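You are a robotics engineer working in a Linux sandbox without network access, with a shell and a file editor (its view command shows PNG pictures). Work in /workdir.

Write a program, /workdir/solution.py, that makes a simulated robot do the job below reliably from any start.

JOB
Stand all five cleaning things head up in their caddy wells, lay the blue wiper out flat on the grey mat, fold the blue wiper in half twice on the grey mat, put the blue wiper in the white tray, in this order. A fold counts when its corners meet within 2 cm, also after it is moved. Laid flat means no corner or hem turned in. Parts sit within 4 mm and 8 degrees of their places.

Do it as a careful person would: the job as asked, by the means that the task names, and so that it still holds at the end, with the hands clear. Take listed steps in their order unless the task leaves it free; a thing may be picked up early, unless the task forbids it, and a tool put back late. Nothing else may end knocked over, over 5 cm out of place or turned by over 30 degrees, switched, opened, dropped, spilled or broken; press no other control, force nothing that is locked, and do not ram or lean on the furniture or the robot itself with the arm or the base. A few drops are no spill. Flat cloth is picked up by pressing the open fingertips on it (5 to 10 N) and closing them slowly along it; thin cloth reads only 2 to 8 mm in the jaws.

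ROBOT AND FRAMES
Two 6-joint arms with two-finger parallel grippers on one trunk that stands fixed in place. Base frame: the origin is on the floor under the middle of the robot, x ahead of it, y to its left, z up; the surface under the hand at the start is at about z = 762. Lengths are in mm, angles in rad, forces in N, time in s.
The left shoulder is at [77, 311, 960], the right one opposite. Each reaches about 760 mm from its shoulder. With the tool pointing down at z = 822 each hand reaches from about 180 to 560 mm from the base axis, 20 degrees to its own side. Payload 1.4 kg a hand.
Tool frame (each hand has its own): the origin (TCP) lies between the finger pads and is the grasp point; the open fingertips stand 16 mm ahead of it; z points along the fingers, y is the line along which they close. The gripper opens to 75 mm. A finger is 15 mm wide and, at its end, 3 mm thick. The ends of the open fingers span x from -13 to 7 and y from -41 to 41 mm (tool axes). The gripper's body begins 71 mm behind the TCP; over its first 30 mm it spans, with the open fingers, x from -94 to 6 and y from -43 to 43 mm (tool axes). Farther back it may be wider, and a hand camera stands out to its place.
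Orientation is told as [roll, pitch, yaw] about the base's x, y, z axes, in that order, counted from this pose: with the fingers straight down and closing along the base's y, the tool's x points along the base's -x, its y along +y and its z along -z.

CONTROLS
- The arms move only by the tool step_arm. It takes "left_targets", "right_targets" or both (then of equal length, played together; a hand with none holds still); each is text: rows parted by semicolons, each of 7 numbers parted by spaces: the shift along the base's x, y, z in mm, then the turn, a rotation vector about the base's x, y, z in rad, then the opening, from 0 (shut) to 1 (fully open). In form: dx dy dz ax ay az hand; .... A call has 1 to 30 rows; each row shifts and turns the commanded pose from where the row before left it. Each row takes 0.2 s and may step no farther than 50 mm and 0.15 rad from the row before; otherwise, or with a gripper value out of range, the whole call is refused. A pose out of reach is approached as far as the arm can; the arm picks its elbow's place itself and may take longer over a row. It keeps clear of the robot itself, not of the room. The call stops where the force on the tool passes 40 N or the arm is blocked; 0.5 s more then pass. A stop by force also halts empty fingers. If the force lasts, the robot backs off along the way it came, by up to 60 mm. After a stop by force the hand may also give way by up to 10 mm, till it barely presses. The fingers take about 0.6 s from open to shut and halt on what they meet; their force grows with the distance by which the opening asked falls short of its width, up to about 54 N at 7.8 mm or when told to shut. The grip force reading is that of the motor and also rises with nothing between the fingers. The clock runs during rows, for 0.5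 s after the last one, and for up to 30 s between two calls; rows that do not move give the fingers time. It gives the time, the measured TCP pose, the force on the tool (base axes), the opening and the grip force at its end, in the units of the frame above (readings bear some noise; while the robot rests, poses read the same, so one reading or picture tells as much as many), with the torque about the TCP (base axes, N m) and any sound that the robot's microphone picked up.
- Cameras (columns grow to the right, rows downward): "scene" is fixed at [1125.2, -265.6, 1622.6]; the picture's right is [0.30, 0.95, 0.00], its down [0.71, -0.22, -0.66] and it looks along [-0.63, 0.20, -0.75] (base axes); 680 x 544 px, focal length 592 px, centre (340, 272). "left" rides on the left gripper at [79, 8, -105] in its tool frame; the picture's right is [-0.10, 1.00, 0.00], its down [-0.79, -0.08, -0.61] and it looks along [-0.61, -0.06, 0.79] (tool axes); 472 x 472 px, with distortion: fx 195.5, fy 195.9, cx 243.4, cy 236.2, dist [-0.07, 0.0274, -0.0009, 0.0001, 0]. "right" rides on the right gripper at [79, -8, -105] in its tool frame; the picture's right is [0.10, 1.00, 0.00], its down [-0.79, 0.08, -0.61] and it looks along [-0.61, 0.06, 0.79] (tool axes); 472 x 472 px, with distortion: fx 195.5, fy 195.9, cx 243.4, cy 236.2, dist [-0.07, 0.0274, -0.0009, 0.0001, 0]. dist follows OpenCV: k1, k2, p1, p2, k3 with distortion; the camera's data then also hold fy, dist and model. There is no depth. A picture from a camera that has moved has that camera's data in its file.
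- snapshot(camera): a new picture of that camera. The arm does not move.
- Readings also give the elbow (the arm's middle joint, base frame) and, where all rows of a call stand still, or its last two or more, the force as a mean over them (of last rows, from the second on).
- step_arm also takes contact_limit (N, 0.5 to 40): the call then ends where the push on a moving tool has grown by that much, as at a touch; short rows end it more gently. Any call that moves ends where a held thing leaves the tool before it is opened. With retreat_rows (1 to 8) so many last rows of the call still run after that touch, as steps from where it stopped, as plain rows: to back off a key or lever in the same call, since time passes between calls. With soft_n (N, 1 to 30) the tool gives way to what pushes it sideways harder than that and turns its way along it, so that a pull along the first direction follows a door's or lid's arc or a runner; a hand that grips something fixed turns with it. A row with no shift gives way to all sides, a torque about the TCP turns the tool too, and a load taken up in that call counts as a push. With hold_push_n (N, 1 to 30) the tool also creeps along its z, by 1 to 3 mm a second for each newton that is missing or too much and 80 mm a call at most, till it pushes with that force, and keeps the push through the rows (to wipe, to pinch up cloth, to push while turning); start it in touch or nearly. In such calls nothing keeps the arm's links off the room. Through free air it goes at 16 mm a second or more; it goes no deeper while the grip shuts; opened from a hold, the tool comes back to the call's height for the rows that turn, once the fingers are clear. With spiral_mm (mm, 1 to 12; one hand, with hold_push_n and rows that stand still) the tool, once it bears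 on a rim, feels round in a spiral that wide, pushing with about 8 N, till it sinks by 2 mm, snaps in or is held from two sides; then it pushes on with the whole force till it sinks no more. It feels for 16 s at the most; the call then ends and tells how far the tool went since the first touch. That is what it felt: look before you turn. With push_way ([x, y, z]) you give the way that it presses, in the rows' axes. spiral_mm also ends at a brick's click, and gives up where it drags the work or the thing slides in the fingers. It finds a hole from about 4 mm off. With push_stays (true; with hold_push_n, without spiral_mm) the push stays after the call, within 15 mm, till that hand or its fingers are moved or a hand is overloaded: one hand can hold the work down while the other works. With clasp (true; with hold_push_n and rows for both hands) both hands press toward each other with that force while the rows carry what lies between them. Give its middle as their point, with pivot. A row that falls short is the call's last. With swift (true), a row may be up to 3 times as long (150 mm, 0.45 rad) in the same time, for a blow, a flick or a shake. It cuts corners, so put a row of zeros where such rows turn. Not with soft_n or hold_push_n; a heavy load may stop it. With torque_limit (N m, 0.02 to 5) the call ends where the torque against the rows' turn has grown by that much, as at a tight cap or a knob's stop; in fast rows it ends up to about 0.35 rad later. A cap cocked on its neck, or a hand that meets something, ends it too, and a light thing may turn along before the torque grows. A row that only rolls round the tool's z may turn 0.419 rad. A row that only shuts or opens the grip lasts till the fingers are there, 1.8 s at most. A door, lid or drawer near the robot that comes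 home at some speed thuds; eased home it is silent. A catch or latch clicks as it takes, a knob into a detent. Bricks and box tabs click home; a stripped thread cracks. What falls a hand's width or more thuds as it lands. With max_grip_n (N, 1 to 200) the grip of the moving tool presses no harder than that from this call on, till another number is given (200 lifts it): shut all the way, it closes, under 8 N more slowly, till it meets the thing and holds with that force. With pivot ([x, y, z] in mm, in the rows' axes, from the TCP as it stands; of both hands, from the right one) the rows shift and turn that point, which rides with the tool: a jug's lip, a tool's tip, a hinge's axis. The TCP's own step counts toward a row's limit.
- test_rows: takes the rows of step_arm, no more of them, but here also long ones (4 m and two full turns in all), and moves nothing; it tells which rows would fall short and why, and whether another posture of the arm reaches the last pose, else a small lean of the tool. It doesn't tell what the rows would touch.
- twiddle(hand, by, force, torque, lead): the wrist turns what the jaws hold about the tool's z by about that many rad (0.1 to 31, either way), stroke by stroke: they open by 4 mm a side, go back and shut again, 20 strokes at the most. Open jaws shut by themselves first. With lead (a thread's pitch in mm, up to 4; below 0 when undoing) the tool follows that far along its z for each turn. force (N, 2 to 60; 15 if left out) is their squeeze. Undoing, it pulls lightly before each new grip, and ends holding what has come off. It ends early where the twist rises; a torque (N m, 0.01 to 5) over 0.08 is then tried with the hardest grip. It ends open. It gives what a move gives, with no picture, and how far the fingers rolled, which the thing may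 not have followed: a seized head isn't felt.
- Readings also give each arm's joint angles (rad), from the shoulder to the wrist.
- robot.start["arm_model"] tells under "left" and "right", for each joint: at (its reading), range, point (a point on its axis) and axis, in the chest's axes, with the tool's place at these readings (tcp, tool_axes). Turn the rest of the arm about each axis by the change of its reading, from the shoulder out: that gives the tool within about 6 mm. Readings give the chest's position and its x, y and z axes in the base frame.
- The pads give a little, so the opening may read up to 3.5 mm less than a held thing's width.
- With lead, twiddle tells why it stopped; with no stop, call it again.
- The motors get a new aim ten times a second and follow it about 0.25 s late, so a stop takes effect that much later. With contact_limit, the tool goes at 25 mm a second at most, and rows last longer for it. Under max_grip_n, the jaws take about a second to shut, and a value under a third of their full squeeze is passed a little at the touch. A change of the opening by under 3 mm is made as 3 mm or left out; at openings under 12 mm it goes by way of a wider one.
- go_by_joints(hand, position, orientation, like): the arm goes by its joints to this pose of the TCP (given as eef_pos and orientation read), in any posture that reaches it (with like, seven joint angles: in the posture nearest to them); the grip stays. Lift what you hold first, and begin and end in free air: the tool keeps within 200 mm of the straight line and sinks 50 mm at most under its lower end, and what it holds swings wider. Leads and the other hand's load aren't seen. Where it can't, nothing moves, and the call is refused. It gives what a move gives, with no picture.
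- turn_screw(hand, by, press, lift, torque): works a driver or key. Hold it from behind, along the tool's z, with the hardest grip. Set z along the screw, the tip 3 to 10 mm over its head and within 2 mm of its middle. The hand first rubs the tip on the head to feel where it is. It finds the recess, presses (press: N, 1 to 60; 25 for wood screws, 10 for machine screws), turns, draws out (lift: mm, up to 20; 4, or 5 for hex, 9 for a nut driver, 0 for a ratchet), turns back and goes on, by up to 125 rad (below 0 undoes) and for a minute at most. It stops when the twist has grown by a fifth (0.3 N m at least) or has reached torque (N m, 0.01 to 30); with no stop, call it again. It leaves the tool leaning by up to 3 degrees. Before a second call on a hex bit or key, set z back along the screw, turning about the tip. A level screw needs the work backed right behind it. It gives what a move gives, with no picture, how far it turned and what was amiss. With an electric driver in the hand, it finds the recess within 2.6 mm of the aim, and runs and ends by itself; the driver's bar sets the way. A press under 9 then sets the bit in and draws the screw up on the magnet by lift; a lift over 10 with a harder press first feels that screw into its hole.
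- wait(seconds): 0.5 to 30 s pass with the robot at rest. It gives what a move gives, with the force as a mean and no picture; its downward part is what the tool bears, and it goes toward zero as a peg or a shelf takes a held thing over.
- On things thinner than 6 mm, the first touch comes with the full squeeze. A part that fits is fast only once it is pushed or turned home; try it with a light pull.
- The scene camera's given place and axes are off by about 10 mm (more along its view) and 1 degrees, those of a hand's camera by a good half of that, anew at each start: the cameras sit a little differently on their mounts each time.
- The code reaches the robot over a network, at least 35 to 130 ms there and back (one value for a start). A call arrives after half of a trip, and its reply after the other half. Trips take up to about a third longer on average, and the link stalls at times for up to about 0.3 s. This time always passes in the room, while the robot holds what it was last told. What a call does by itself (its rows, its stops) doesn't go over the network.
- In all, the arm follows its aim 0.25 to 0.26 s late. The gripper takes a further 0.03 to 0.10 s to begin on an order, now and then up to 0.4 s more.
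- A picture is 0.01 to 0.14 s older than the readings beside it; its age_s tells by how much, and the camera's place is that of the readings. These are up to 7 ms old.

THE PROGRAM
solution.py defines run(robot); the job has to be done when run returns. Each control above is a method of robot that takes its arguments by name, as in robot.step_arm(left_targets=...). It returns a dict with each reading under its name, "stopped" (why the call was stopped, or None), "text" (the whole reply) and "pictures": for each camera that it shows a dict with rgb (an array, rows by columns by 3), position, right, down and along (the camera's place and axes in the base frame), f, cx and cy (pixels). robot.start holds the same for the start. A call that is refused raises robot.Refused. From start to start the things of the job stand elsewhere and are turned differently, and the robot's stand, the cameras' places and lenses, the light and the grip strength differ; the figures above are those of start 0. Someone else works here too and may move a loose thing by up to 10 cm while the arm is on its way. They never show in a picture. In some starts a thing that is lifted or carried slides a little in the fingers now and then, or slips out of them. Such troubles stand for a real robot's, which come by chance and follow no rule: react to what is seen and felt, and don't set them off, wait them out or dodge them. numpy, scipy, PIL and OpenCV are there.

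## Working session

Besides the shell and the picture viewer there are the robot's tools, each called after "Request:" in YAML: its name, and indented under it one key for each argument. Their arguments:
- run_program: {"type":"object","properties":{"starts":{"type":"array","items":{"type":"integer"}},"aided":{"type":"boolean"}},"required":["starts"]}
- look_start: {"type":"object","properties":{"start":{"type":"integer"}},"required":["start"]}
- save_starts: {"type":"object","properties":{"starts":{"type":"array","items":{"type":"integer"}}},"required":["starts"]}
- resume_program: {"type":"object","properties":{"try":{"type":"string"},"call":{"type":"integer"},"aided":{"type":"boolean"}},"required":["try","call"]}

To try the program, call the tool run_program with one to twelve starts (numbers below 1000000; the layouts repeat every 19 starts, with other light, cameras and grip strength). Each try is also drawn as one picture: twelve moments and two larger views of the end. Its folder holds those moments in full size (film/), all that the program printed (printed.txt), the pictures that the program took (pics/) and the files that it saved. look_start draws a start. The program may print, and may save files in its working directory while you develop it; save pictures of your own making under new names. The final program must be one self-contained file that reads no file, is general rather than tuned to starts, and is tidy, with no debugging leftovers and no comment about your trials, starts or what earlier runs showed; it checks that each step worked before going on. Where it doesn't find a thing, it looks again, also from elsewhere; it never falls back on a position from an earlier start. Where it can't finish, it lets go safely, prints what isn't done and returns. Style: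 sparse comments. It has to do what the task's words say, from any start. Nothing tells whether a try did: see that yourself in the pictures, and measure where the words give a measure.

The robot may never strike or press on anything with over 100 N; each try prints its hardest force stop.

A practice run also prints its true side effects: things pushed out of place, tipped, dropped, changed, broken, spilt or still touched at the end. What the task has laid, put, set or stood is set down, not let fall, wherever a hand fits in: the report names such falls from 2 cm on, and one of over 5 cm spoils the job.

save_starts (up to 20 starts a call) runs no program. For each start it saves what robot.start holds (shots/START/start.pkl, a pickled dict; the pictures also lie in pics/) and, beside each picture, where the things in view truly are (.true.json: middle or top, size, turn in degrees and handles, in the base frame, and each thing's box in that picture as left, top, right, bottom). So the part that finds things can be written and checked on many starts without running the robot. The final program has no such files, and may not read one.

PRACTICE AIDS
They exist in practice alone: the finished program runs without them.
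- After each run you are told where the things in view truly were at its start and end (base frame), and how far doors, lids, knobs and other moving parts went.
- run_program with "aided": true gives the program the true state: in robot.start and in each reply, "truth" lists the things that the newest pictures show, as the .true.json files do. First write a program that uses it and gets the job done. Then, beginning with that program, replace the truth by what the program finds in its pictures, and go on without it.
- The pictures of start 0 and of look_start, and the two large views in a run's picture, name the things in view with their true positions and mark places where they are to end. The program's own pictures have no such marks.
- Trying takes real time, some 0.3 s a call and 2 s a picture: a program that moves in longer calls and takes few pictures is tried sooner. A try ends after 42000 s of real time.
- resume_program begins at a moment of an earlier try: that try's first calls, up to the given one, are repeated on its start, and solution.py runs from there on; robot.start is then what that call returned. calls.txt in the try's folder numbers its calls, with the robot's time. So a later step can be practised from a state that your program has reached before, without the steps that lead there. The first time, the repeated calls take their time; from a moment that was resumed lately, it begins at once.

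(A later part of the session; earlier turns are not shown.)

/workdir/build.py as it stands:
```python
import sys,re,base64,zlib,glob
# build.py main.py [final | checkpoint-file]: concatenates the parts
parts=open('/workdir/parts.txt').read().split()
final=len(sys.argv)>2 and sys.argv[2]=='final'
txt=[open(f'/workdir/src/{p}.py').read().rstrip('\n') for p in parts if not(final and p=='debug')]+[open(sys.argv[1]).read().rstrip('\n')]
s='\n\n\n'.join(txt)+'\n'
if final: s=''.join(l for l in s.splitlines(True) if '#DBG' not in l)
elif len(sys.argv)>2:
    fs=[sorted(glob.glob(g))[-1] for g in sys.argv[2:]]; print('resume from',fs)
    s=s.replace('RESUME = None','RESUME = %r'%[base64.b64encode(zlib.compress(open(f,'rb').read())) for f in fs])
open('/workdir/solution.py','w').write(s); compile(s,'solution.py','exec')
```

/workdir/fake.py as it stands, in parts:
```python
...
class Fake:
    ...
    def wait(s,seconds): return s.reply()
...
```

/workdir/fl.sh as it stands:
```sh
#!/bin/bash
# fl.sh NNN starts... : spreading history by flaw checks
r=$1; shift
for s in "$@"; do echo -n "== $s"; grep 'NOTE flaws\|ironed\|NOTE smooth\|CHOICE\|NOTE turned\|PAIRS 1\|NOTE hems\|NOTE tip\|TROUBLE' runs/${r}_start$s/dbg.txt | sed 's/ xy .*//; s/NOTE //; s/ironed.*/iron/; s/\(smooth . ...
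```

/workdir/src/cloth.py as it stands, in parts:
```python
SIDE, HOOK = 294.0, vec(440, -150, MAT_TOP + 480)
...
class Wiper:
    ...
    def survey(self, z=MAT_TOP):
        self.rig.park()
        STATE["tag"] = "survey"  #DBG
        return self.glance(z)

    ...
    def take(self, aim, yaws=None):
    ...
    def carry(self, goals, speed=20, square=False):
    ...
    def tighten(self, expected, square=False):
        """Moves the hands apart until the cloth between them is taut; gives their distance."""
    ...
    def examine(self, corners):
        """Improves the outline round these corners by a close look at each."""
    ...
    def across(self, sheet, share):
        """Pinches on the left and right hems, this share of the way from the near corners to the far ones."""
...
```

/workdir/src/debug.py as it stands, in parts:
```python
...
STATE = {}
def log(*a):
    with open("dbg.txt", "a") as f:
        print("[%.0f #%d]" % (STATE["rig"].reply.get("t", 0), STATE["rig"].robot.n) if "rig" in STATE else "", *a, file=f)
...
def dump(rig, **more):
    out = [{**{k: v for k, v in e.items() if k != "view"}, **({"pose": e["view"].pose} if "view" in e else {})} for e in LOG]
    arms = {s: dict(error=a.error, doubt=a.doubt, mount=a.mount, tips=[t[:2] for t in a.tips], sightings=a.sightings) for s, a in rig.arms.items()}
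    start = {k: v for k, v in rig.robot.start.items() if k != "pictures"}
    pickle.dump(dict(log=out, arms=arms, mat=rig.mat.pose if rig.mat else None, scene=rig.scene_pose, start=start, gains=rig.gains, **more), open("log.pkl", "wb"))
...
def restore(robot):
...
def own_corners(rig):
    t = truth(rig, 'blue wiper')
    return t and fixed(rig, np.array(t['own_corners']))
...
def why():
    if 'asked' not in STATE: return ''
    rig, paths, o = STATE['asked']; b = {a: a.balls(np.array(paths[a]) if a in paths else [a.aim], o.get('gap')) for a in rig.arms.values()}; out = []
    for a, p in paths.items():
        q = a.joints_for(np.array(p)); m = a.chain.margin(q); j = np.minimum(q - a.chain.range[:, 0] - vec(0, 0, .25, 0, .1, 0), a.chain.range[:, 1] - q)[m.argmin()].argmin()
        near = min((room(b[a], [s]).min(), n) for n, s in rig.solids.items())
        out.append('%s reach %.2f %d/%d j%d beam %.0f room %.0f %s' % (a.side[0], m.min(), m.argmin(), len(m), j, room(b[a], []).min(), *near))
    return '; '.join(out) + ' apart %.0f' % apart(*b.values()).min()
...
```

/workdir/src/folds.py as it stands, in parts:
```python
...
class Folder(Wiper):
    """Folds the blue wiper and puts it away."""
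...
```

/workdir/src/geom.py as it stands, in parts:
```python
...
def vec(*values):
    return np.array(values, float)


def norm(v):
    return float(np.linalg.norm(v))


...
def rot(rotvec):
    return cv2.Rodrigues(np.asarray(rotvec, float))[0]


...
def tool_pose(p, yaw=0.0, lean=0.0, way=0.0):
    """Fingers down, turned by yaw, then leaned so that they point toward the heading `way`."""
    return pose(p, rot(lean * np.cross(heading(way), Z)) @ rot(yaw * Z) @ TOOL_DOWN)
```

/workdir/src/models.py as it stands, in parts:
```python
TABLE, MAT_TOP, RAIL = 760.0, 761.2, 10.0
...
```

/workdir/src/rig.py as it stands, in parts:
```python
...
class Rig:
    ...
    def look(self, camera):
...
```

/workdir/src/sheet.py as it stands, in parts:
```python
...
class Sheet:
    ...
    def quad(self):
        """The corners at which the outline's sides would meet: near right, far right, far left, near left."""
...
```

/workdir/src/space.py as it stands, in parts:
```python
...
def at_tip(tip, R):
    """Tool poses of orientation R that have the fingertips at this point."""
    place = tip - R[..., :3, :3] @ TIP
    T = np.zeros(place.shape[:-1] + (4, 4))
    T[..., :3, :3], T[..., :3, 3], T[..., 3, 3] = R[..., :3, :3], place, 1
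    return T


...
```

View /workdir/v/a.png

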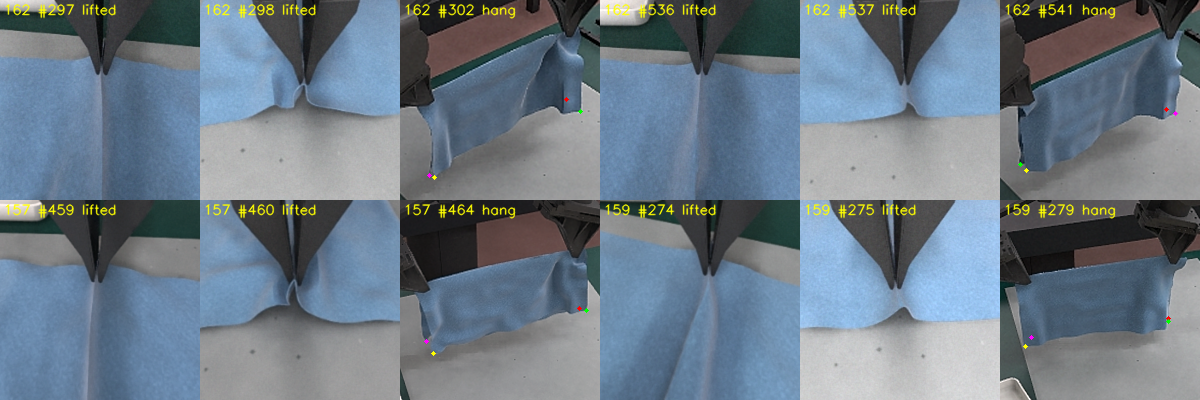

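```bash
cd /workdir && ./fl.sh 135 152 153 154 155 157 158 162 163 | grep 'PAIRS\|==' | sed 's/ | !SET.*//; s/\(== [0-9]*\).*/\1/; s/\[[0-9]\.[0-9] [^]]*\]//' | cut -c1-120; ls runs/135_start162 runs/135_start153 runs/135_start155 | grep 'stage[12]' | tr '\n' ' '; python3 t_2.py 135 | cut -c1-170
```

```text
== 152
511 9 5 [3 5 1 1] [2 5 2 8]  true [2 6 6 13] | PAIRS 1 [9 3]
640 8 6 [4 8 7 5] [4 1 6 1]  true [3 9 6 5] | PAIRS 1 [9 2]
1038 10 5 [7 2 2 1] [4 5 4 4]  true [4 4 11 5] | PAIRS 1 [56 12]
1224 8 5 [7 1 4 4] [7 1 7 3] [4 3.3 3.2 3.7] true [7 3 14 4] | PAIRS 1 [12 16]
== 153
333 7 6 [5 3 4 3] [3 3 3 2]  true [2 5 2 2] | PAIRS 1 [2 31]
489 12 4 [3 0 5 2] [1 2 3 1]  true [2 2 2 5] | PAIRS 1 [6 6]
== 154
386 7 4 [5 0 2 1] [1 1 1 1]  true [3 3 4 3] | PAIRS 1 [7 7]
== 155
344 8 4 [4 3 1 0] [5 3 1 0]  true [6 4 4 6] | PAIRS 1 [13 3]
== 157
448 10 7 [2 5 4 3] [3 2 2 1]  true [3 2 5 5] | PAIRS 1 [20 13]
768 8 8 [10 2 5 0] [8 3 6 2]  true [13 6 3 3] | PAIRS 1 [5 59]
1063 14 5 [2 2 1 2] [1 1 3 5]  true [3 6 10 11] | PAIRS 1 [5 9]
1150 10 4 [4 1 3 6] [4 2 2 6]  true [3 2 8 12] | PAIRS 1 [3 7]
1258 6 4 [3 2 3 2] [3 3 2 4]  true [2 2 5 7] | PAIRS 1 [7 13]
== 158
609 13 6 [8 3 1 1] [8 3 3 4]  true [15 8 4 10] | PAIRS 1 [11 6]
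1017 13 3 [3 8 3 7] [2 4 6 5]  true [5 11 7 8] | PAIRS 1 [3 9]
== 162
285 9 7 [12 4 6 2] [2 3 4 1]  true [3 3 5 6] | PAIRS 1 [23 17]
524 10 4 [4 1 4 5] [5 1 4 3]  true [7 2 3 3] | PAIRS 1 [3 5]
== 163
500 4 5 [4 2 1 6] [3 2 1 3]  true [2 3 6 5] | PAIRS 1 [28 3]
664 11 4 [6 1 3 4] [5 2 1 3]  true [4 2 6 2] | PAIRS 1 [6 4]
cp_0333_stage1.pkl cp_0360_stage2.pkl cp_0489_stage1.pkl cp_0515_stage2.pkl cp_0344_stage1.pkl cp_0371_stage2.pkl cp_0285_stage1.pkl cp_0312_stage2.pkl cp_0524_stage1.pkl cp_0551_stage2.pkl 153 381 f1 (-31, -3) (  2,  1) len 271 moved ( -3,-11) clamp (-48, 31) tip (-64,-29) z24 held ( -5,-38) z48 end ( -5,  4) ( -7,-35) max 39
153 537 f1 (  1,  6) (  1, -6) len 290 moved ( -5, -1) clamp (-58, 27) tip (-64,-26) z25 held (  0,-20) z42 end (  1,  4) ( -1, -1) max 9
154 436 f1 (  1, -7) (  1, -7) len 291 moved ( -4, -1) clamp (-52, 19) tip (-59,-25) z28 held ( -1,-25) z40 end (  0,  1) ( -1, 12) max 12
155 395 f1 (-13, -1) (  1, -3) len 291 moved ( 20,-41) clamp (-73,  2) tip (-54,-38) z23 held ( 17,-16) z19 end ( 19,-14) ( -6, -4) max 25
156 353 f1 ( -5, -0) ( -2,  7) len 289 moved ( -3,-66) clamp (-58, 28) tip (-60,-24) z24 held (  3,-30) z48 end (  6,  4) ( -0, -2) max 9
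157 493 f1 ( -7, -9) (-20,  3) len 288 moved (  3,  2) clamp (-60, 25) tip (-53,-38) z20 held ( 13,-41) z39 end ( 17,-10) ( -0, -1) max 31
157 1309 f1 ( -2, -7) (  7,-11) len 288 moved ( -1,  3) clamp (-59, 21) tip (-59,-34) z11 held (  5,-31) z34 end (  7,-10) ( -1,  1) max 21
158 656 f1 (  9, -3) (  0, -6) len 290 moved (-10,-23) clamp (-50, 21) tip (-60,-28) z23 held ( -2,-37) z41 end (  3,  4) (  6,  8) max 15
158 1067 f1 ( -5,  1) (  3, -0) len 284 moved ( -4,-19) clamp (-60, 18) tip (-66,-19) z23 held ( -5, -7) z30 end ( -3,  8) ( -4,  1) max 12
159 310 f1 (  7,  0) ( -2, -1) len 286 moved (  1,-109) clamp (-59, 20) tip (-62,-28) z22 held (  0,-38) z40 end (  1,  4) (  2,  3) max 6
160 329 f1 (  6, -1) (  1, -5) len 290 moved ( -5,-54) clamp (-58, 24) tip (-67,-25) z24 held ( -7,-25) z46 end ( -5,  5) (  3,  6) max 10
161 319 f1 (  6,  3) ( -1, -2) len 288 moved (  3,-112) clamp (-63, 19) tip (-56,-30) z23 held (  5,-43) z43 end (  8, 11) (  2,  3) max 16
162 336 f1 (  8, 15) (-19,-12) len 276 moved ( -6, -1) clamp (-55, 23) tip (-54,-34) z15 held (  5,-27) z30 end ( 11, -8) (  2, -0) max 29
162 574 f1 (  4,  3) (  1,  3) len 289 moved ( -4, -1) clamp (-57, 27) tip (-63,-24) z27 held ( -1,-32) z48 end ( -1,  8) (  3,  1) max 11
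163 550 f1 ( -2, -1) ( -7,-21) len 270 moved (  1,  3) clamp (-61, 21) tip (-63,-15) z20 held ( -1, -7) z38 end ( -0,  7) ( -2,  3) max 27
163 714 f1 ( -1,  4) (  2,  6) len 291 moved ( -1,  2) clamp (-61, 16) tip (-64,-27) z19 held ( -6,-14) z34 end ( -0, -0) ( -1,  1) max 8
```

```bash
cd /workdir
cat > src/exp_b.py <<'EOF'
def run(robot):
    rig, more = restore(robot); w = Folder(rig); w.__dict__.update(more)
    def show(tag):
        STATE["tag"] = "film"; rig.wait(1.0); rig.look("left"); rig.look("scene"); c = own_corners(rig)
        log("NOTE", tag, [(p - (w.left.tip if p[1] > c[:, 1].mean() else w.right.tip)).round().astype(int).tolist() for p in c], round(norm(w.left.tip - w.right.tip)))
    def hold(lean, tilt, span):
        w.carry({arm: at_tip(middle + arm.sign * span / 2 * Y, rot(-tilt * Y) @ tool_pose((0, 0, 0), -np.pi / 2, lean, -arm.sign * np.pi / 2)[:3, :3]) for arm in w.holds})
    try:
        w.survey(); w.examine(w.sheet.quad())
        w.take(lambda sheet: w.across(sheet, 0.507), w.sideways)
        x, y, _ = (w.left.tip + w.right.tip) / 2
        middle = vec(x, min(y, 45), MAT_TOP + 160); s0 = norm(w.left.tip - w.right.tip)
        hold(0, 0, s0); show("slack")
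        span = w.tighten(SIDE - 42) + 5
        for lean, tilt in ((0, 0), (-0.15, 0), (0, 0.7), (0, 0), (0.3, 0)):
            try: hold(lean, tilt, span); show((lean, tilt))
            except Trouble as t: log("TROUBLE", t, why())
    except Trouble as t: log("TROUBLE", t, why())
    dump(rig)
EOF
python3 build.py src/exp_b.py runs/135_start162/cp_0285_stage1.pkl
```

```text
resume from ['runs/135_start162/cp_0285_stage1.pkl']
```

Request:
resume_program:
  try: "135_start162"
  call: 285
  aided: true

```text
start 162: the program ran to its end; ended at 542 s after 49 calls; force stops 0; side effects: esd wiper is still touched; picture: runs/136_start162/film.png
truly, at the start (base frame, mm): cleaning caddy middle [661.0, 266.0, 779.0], turned 94.0 degrees; alcohol dispenser middle [456.0, 257.0, 806.0], turned -16.0 degrees; swab tube middle [484.0, 481.0, 803.0], turned 68.0 degrees; flux pen middle [294.0, 332.0, 777.0], turned 0.0 degrees; board brush middle [344.0, 331.0, 776.0], turned 5.0 degrees; cleaning gel bottle middle [520.0, 406.0, 804.0], turned 41.0 degrees; blue wiper middle [315.0, -344.0, 777.0], its own corners [[275.0, -294.0, 761.0], [264.0, -423.0, 761.0], [300.0, -407.0, 786.0], [389.0, -263.0, 761.0]], 28% lying open; grey mat top [455.0, 0.0, 762.0], turned -90.0 degrees; wiper tray top [613.0, -331.0, 764.0], turned -87.0 degrees; white tray middle [613.0, -331.0, 772.0], turned -87.0 degrees
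truly, at the end (base frame, mm): cleaning caddy middle [656.0, 267.0, 779.0], turned 91.0 degrees; alcohol dispenser middle [657.0, 192.0, 814.0], turned 17.0 degrees; swab tube middle [656.0, 243.0, 811.0], turned 23.0 degrees; flux pen middle [655.0, 282.0, 827.0], turned -46.0 degrees; board brush middle [655.0, 315.0, 831.0], turned 91.0 degrees; cleaning gel bottle middle [655.0, 354.0, 810.0], turned 55.0 degrees; blue wiper middle [448.0, -28.0, 860.0], its own corners [[442.0, 112.0, 789.0], [470.0, 105.0, 791.0], [459.0, -167.0, 788.0], [444.0, -164.0, 788.0]], 10% lying open; grey mat top [455.0, 0.0, 762.0], turned -90.0 degrees; wiper tray top [613.0, -331.0, 764.0], turned -87.0 degrees; white tray middle [613.0, -331.0, 772.0], turned -87.0 degrees
```

```bash
cd /workdir; grep 'NOTE\|TROUBLE\|stopped' runs/136_start162/dbg.txt | cut -c1-150; W=280 python3 cv.py 7 180 136_162:0-999/lifted,film
```

```text
[521 #312] NOTE slack [[-5, 29, -132], [6, 23, -134], [5, -20, -135], [-4, -18, -135]] 248
[525 #318] NOTE (0, 0) [[0, 17, -133], [6, 16, -136], [2, -16, -135], [-4, -13, -135]] 260
[528 #322] NOTE (-0.15, 0) [[-1, 19, -132], [2, 17, -134], [1, -18, -131], [-4, -17, -133]] 259
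[533 #326] NOTE (0, 0.7) [[3, 14, -135], [7, 13, -131], [9, -18, -129], [0, -15, -136]] 260
[538 #330] NOTE (0, 0) [[-2, 15, -134], [2, 15, -135], [5, -15, -134], [-5, -14, -134]] 262
[541 #334] NOTE (0.3, 0) [[-5, 12, -133], [23, 4, -131], [9, -10, -133], [-6, -7, -133]] 257
```

View /workdir/v/a.png

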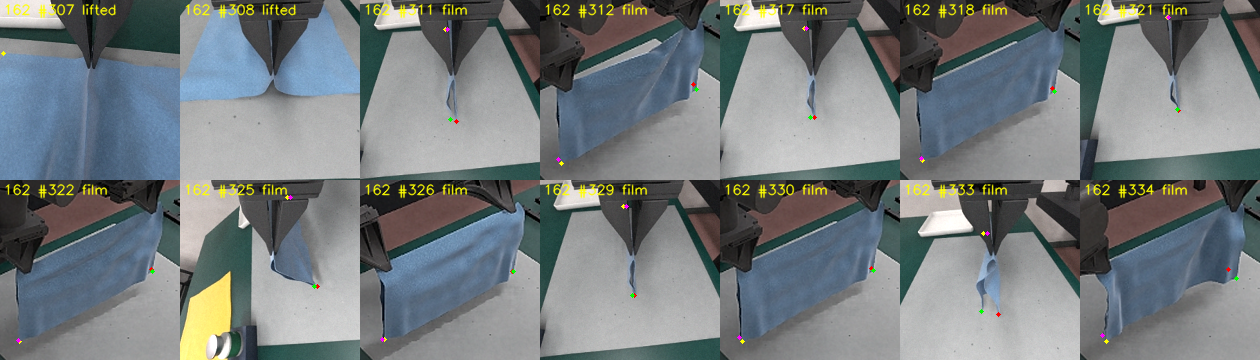

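```bash
cd /workdir && ls && wc -l src/*.py && cat src/folds.py
```

```text
an1.py
an2.py
an3.py
an4.py
an5.py
an6.py
an7.py
an8.py
b.sh
build.py
cal.pkl
cams.py
close.pkl
corners.pkl
cv.py
dev.py
e1.py
ed.py
exp_a.py
exp_c.py
exp_d.py
exp_e.py
exp_h.py
exp_i.py
exp_j.py
exp_k.py
exp_lib.py
exp_m.py
exp_p.py
exp_r.py
exp_s.py
exp_t.py
exp_u.py
exp_w.py
exp_x.py
exp_y.py
fake.py
fl.sh
fv.py
k1.py
k2.py
k3.py
k4.py
k5.py
l.sh
lay_all.py
lg.sh
lg2.sh
lt.py
lv.sh
lv2.py
m.sh
mont.py
oc.py
old
ov.py
ov.sh
packets.pkl
packets2.pkl
parts.txt
pics
pv.py
runs
sa.py
sc.py
sd.py
sf.py
sh.py
shots
show.py
sight.pkl
solution.py
sp.py
sp.sh
sq.py
src
st.py
start0
sv.py
sv2.py
sv3.py
t_1.py
t_10.py
t_11.py
t_12.py
t_13.py
t_14.py
t_15.py
t_16.py
t_17.py
t_18.py
t_19.py
t_2.py
t_20.py
t_21.py
t_3.py
t_4.py
t_5.py
t_6.py
t_7.py
t_8.py
t_9.py
t_b.py
t_c.py
t_c2.py
t_d.py
t_e.py
t_f.py
t_h.py
t_k.py
t_l.py
t_m.py
t_p.py
t_q.py
t_r.py
t_s.py
t_u.py
tf.sh
tv.py
uv.py
v
v.py
zv.py
   148 src/arm.py
   110 src/cam.py
   601 src/cloth.py
   106 src/debug.py
    19 src/exp_b.py
     6 src/exp_v.py
    17 src/exp_z.py
   114 src/find.py
   239 src/folds.py
    80 src/geom.py
    86 src/kin.py
    32 src/lab.py
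    54 src/main.py
    38 src/models.py
   151 src/plan.py
   276 src/rig.py
   173 src/shape.py
    95 src/sheet.py
    54 src/space.py
   317 src/stow.py
  2716 total
def blade(tip, course, pitch, gap=0.0, flip=0.0):
    """The hand on its side, pointing along the course, with its lower fingertip at this point; then turned over about x."""
    T = at_tip(vec(*tip), rot(-flip * X) @ tool_pose((0, 0, 0), course - np.pi / 2, np.pi / 2 - pitch, course)[:3, :3])
    return shifted(T, gap / 2 * T[:3, 1])


def frame_at(point, left):
    return pose(point, rot((bearing(left) - np.pi / 2) * Z))


def top_falls_short(view, corners):
    """Whether a shadow on the packet shows the top layer's hem well inside the left edge, or its corner turned in."""
    frame = frame_at(corners[2], np.cross(Z, corners[2] - corners[3]))
    shade = lambda x, y: np.log(1 + view.sample(view.project(apply(frame, -x[..., None] * X - y[..., None] * Y))).sum(-1))
    runs = np.linspace(12, 118, 40)
    lines = np.array([depth + slope * runs for depth in range(13, 45) for slope in np.linspace(-0.1, 0.1, 15) if depth + 147 * slope > 6])
    line = np.median((shade(runs, lines - 4) + shade(runs, lines + 3)) / 2 - shade(runs, lines), axis=1).max()
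    corner = shade(*np.mgrid[3:32, 3:32])
    log("NOTE shadows %.3f %.2f" % (line, np.median(corner) - corner.min()))  #DBG
    return line > 0.03 or np.median(corner) - corner.min() > 0.45


class Folder(Wiper):
    """Folds the blue wiper and puts it away."""

    COURSES = (1.15, 1.3, 1.45, 1.57)

    def __init__(self, rig):
        super().__init__(rig)
        self.stage = 0

    @staticmethod
    def lying_down(tip):
        return [blade(tip + shift, *rest) for shift, *rest in ((8 * Z, 0.35, 0.6), (vec(4, 0, 6), 0.45, 0.55, 66))]

    @staticmethod
    def furrow(far_right, course):
        """The lower finger's way along under the strip's right end."""
        spots = (((-130, 20, 4), 0.8, 0.52), ((-129, 18, 3), course, 0.44), ((-63, 18, 3), course, 0.44), ((-60, 25, 4), course, 0.44))
        return [far_right @ blade(*spot, 66) for spot in spots]

    def fold_once(self):
        """Lays the wiper down doubled, with the crease toward the robot; the right hand's lower finger stays under it."""
        rig, arm = self.rig, self.right
        corners = np.array([(x, y, 0) for x in (-15, 137) for y in (-149, 149)])
        places = itertools.product(self.COURSES[:3], (0.1, 0.2, 0), (15, 25, 5, -5, -20), (375, 350, 400))
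        ends = ((course, pose((x, self.mat[1] + dy, MAT_TOP), rot(turn * Z))) for course, turn, dy, x in places)
        ends = [end for course, end in ends if self.on_mat(apply(end, corners), 10)
                and rig.allows({arm: end @ (self.lying_down(-128 * Y) + self.furrow(pose((140, -158, 0)), course))}, 4, gap=66)]
        self.lift_ridge(0.507)
        self.lay_doubled(self.sideways, SIDE / 2 - 21, ends)
        frame = frame_at(vec(*tip_of(arm.aim)[:2], MAT_TOP), self.left.tip - arm.tip)
        self.slip_off(self.left)
        rig.park(self.left)
        shut, opened = frame @ self.lying_down(0 * Y)
        rig.move({arm: shut}, 10)
        rig.play({arm: between(shut, opened, 8)}, {arm: np.linspace(0, 66 / 75, 9)[1:]})
        STATE["tag"] = "half"; rig.look("right")  #DBG
        sheet = self.glance(MAT_TOP + 2)
        expected = (np.abs(apply(inv(frame), sheet.GRID)[..., :2] - (62, 127)) < (SIDE / 4, SIDE / 2)).all(-1)
        sheet.blue[expected & ~sheet.shown] = 1
        sheet.trace()
        size, _, blunt = sheet.misfit(SIDE, SIDE / 2)
        pairs(self, 1); log("NOTE misfit", round(size), round(_), blunt.round(), self.on_mat(), (arm.tip - self.mat * Y).round(), round(bearing(frame[:3, 0]), 2))  #DBG
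        if size > 25 or blunt[1:].max() > 18 or not self.on_mat():
            raise Trouble("the first fold came out askew")

    def slide(self, poses, lag=0 * Z):
        """Slides the lower finger over the mat."""
        arm = self.right
        self.holds[arm] = None
        if not self.rig.move({arm: [shifted(arm.pushing(T, -1.2 * Z), lag) for T in poses]}, 7):
            raise Trouble("the finger doesn't get under the blue wiper")
        STATE["tag"] = "under"; log("NOTE under", arm.tip - tip_of(poses[-1]), arm.force)  #DBG

    def clamp(self, T):
        """Shuts the hand on what lies on its lower finger."""
        rig, arm = self.rig, self.right
        shut = shifted(T, 15 * Z - arm.opening * 75 / 2 * T[:3, 1])
        shut = at_tip(tip_of(shut), shut[:3, :3] @ rot(0.05 * X))
        rig.play({arm: between(arm.aim, shut, 7)}, {arm: np.linspace(arm.opening, 0, 8)[1:]})
        rig.grip({arm: 0.0})
        STATE["tag"] = "shut"; rig.look("right"); log("NOTE clamp", arm.gap)  #DBG
        self.check_holds()

    def plough(self):
        """Slides the lower finger from the crease to beyond the middle of the strip's right end, and clamps it there."""
        rig, arm = self.rig, self.right
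        _, far_right, far_left, _ = self.sheet.quad()
        frame = frame_at(far_right, far_left - far_right)
        course = max(self.COURSES, key=lambda course: min(5, rig.clearance({arm: self.furrow(frame, course)}, 66).min()))
        hem = lambda sheet: sheet.edge_point(apply(frame, 25 * Y), frame[:3, 0]) @ frame[:3, 0]
        poses, before = self.furrow(frame, course), hem(self.sheet)
        try:
            if pin := self.choose({self.left: easiest(self.left, apply(frame, vec(-70, 140, 3)))}):
                self.press(pin)
            self.slide(poses)
            rig.look("right")  #DBG
        finally:
            rig.park(self.left)
        STATE["tag"] = "end"  #DBG
        pushed = np.clip(hem(self.glance(MAT_TOP + 2)) - before, 0, 30)
        log("NOTE pushed", bool(pin), round(hem(self.sheet) - before, 1))  #DBG
        self.clamp(poses[-1])
        return frame @ pose(pushed * vec(1, 0.45, 0)), course

    def trailing(self, left):
        """The frame of the two corners at the strip's trailing end, going by its crease."""
        sheet = self.glance(MAT_TOP + 2)
        sheet.blue[(sheet.GRID - self.right.tip) @ left < 100] = 0
        sheet.trace()
        STATE["tag"] = "drawn"  #DBG
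        sheet.refine(self.close_view(self.left, sheet.middle + 30 * left), sheet.middle + 30 * left, 160)
        self.rig.park(self.left)
        near_right, _, far_left, near_left = sheet.quad()
        frame = frame_at(near_left, near_left - near_right) @ pose(146 * X)
        pairs(self, "drawn"); LOG[-1]["frame"] = frame; log("NOTE trailing", apply(inv(frame), far_left).round(), sheet.misfit(SIDE, SIDE)[2].round())  #DBG
        if norm(far_left - frame[:3, 3]) > 14 or np.linalg.norm(sheet.ring - far_left, axis=1).min() > 16:
            raise Trouble("the first fold came out askew")
        return frame

    def fold_again(self):
        """Clamps the strip's right end, draws the strip within reach and turns the end over like a page."""
        rig, arm = self.rig, self.right
        frame, course = self.plough()
        x, depth, _ = apply(inv(frame), arm.tip)
        if x < -80:
            raise Trouble("the finger doesn't get under the blue wiper")
        turn = ((-252, 42, 0.6), (-219, 58, 1.2), (-174, 62, 1.55), (-124, 62, 1.55), (-66, 50, 1.3), (-3 - depth, 22, 1.1))
        arc = lambda frame: [frame @ blade((x, y, z), course, 0.47, 0, flip) for y, z, flip in turn]
        back = next((back for back in range(0, 170, 10) if arm.reaches(arc(frame @ pose((SIDE - 28 - back) * Y))[-3:], 0).all()), 170)
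        log("NOTE course", course, "back", back, "x", round(x), round(depth)); LOG[-1]["clamp"] = (x, depth)  #DBG
        if back:
            self.carry({arm: [frame @ blade((x, y, 36), course, 0.47) for y in (25, 30 - back)]}, 14)
        frame = self.trailing(frame[:3, 1])
        self.carry({arm: arc(frame)}, 15)
        rig.settle({arm: arc(frame)[-1]}, 2, 2)
        STATE["tag"] = "arc"; rig.look("scene"); log("NOTE arc", apply(inv(frame), arm.tip))  #DBG
        rig.play({arm: leaned(arm, between(arm.aim, shifted(arm.aim, 30 * frame[:3, 1] + 12 * Z), 5))}, {arm: np.linspace(0.15, 0.7, 5)})
        self.withdraw(arm)
        neat = self.folded()
        log("NOTE quad", apply(inv(frame), self.sheet.quad())[:, :2].round().astype(int).tolist())  #DBG
        if not (neat and self.on_mat()) or np.abs(apply(inv(frame), self.sheet.quad()[2]) - 1.5 * Y).max() > 11:
            raise Trouble("the second fold came out askew")

    def close_view(self, arm, point):
        rig, way = self.rig, bearing(point - arm.chain.base)
        poses = (tool_pose(point, way / 2, lean, way) @ pose((-30, 0, -distance)) for distance in (110, 160, 210) for lean in np.arange(0, 1.1, 0.05))
        goal = next((T for T in poses if rig.allows({arm: [T]}, 30 if self.holds else 15, gap=75)), None)
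        if goal is None:
            return rig.look("scene")
        rig.travel(arm, goal, 1.0)
        rig.wait(0.5)
        return rig.learn(arm)

    def folded(self, z=MAT_TOP + 4):
        sheet = self.survey(z)
        STATE["tag"] = "packet"  #DBG
        view = self.close_view(self.right, sheet.middle)
        sheet.refine(view, sheet.middle, 150)
        size, stray, blunt = sheet.misfit(SIDE / 2, SIDE / 2)
        pairs(self, 2); log("NOTE misfit", round(size), round(stray), blunt.round(), self.on_mat())  #DBG
        return size < 17 and stray < 14 and (blunt < (18, 18, 10.5, 18)).all() and not top_falls_short(view, sheet.quad() + (z + 1.5 - MAT_TOP) * Z)

    def scoop(self, wanted):
        """Clamps all four layers of the packet at its second crease, with the hand as near to this course as there is room."""
        rig, arm = self.rig, self.right
        near_right, far_right, far_left, near_left = self.sheet.quad()
        frame = frame_at((near_right + far_right) / 2, far_left + near_left - far_right - near_right)
        way = lambda course: [frame @ blade(((depth - 44) / np.tan(max(course, 1.15)), depth, 2), course, 0.39, 66) for depth in (-20, -10, 47)]
        courses = sorted((0.85, 1.0, *self.COURSES), key=lambda course: abs(course - wanted))
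        course = next((course for course in courses if rig.allows({arm: way(course)}, 3, gap=66)), None)
        if course is None:
            raise Trouble("there is no room to take the folded wiper")
        rig.travel(arm, shifted(way(course)[0], 50 * Z), 66 / 75)
        self.slide(way(course), self.lower({arm: way(course)[0]})[arm])
        rig.look("right")  #DBG
        self.clamp(way(course)[-1])
        return frame[:3, 1], course

    def put_away(self):
        """Trails the packet low, crease first, over the tray's rim and draws the finger out from under it."""
        rig, arm = self.rig, self.right
        rig.park()
        tray = locate_tray(rig)
        tray = pose(vec(*tray[:2, 3], TABLE + 4), rot(wrap(4 * bearing(tray[:3, 0])) / 4 * Z))
        held = lambda frame, spot, course, flip=0.5: frame @ blade(spot, course, 0, 0, flip)
        # The hand turns the packet so that its open edges trail, as far as the wrist allows.
        turned = lambda frame, spots, most: next((c for c in np.arange(most, 0.6, -0.05) if arm.reaches([held(frame, spot, c) for spot in spots]).all()), 0.6)
        final = turned(tray, ((0, 185, 30), (0, -50, 30)), 1.25)
        left, course = self.scoop(final - 0.05)
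        start, gate, final = vec(*arm.tip[:2], MAT_TOP), apply(tray, 185 * Y), min(final, course + 0.1)
        spots = [start + share * level(gate - start) + 35 * Z for share in (0.3, 0.65)]
        self.carry({arm: [held(frame_at(start, left), (0, -15, 35), course),
                          *(held(np.eye(4), spot, turned(np.eye(4), [spot], course + bearing(start - gate) - np.pi / 2)) for spot in spots),
                          held(tray, (0, 185, 40), final), held(tray, (0, 135, 42), final)]}, 16)
        STATE["tag"] = "gate"; rig.look("scene")  #DBG
        self.carry({arm: [held(tray, (0, 90, 42), final), held(tray, (0, 45, 38), final)]}, 16)
        ring = apply(inv(tray), self.glance(TABLE + 27).ring)
        tip = apply(inv(tray), arm.tip)
        x = np.clip(tip[0] - (ring[:, 0].min() + ring[:, 0].max()) / 2, -25, 25)
        y = np.clip(tip[1] - ring[:, 1].max() + 72, -62, 0)
        log("NOTE over rim", tip.round(), ring[:, :2].min(0), ring[:, :2].max(0), round(x), round(y), course, round(final, 2))  #DBG
        ways = ({arm: [held(tray, (x, y, 22), final, flip), held(tray, (x - 25, y - 55, 46), final, flip)]} for flip in (0.5, 0.65, 0.8, 0.95))
        down, out = self.first_allowed(ways, margin=6)[arm]
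        self.carry({arm: down}, 14)
        STATE["tag"] = "down"; rig.look("scene")  #DBG
        rig.play({arm: leaned(arm, between(down, out, 8))}, {arm: 0.35})
        self.withdraw(arm)
        neat, ring = self.folded(TABLE + 8), apply(inv(tray), self.sheet.ring)
        log("NOTE in tray", ring[:, :2].min(0), ring[:, :2].max(0))  #DBG
        if not neat or np.abs(ring[:, :2]).max() > 118:
            raise Trouble("the blue wiper doesn't lie folded in the tray")

    def finish(self):
        """Goes through the stages, and begins anew where the folds have come apart."""
        stages, setbacks, again = (self.spread, self.fold_once, self.fold_again, self.put_away), 0, False
        if self.stage == 2: self.glance(MAT_TOP + 2); self.holds[self.right] = None  #DBG
        elif self.stage == 3: self.folded()  #DBG
        elif self.stage: self.survey()  #DBG
        while self.stage < len(stages):
            checkpoint(self.rig, "stage%d" % self.stage, stage=self.stage, layered=self.layered)  #DBG
            try:
                stages[self.stage]()
                self.stage += 1
            except Trouble as trouble:  #DBG
                log("TROUBLE SETBACK", trouble, why())  #DBG
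                """  #DBG
            except Trouble:
                """  #DBG
                self.let_go()
                setbacks += 1
                if setbacks > 10 or not self.stage:
                    raise
                worth_a_look, again = self.stage == 3 and not again, False
                with suppress(Trouble):
                    again = worth_a_look and self.folded()
                if not again:
                    self.stage, self.layered, self.doubled = 0, self.stage > 1, self.stage == 1
```

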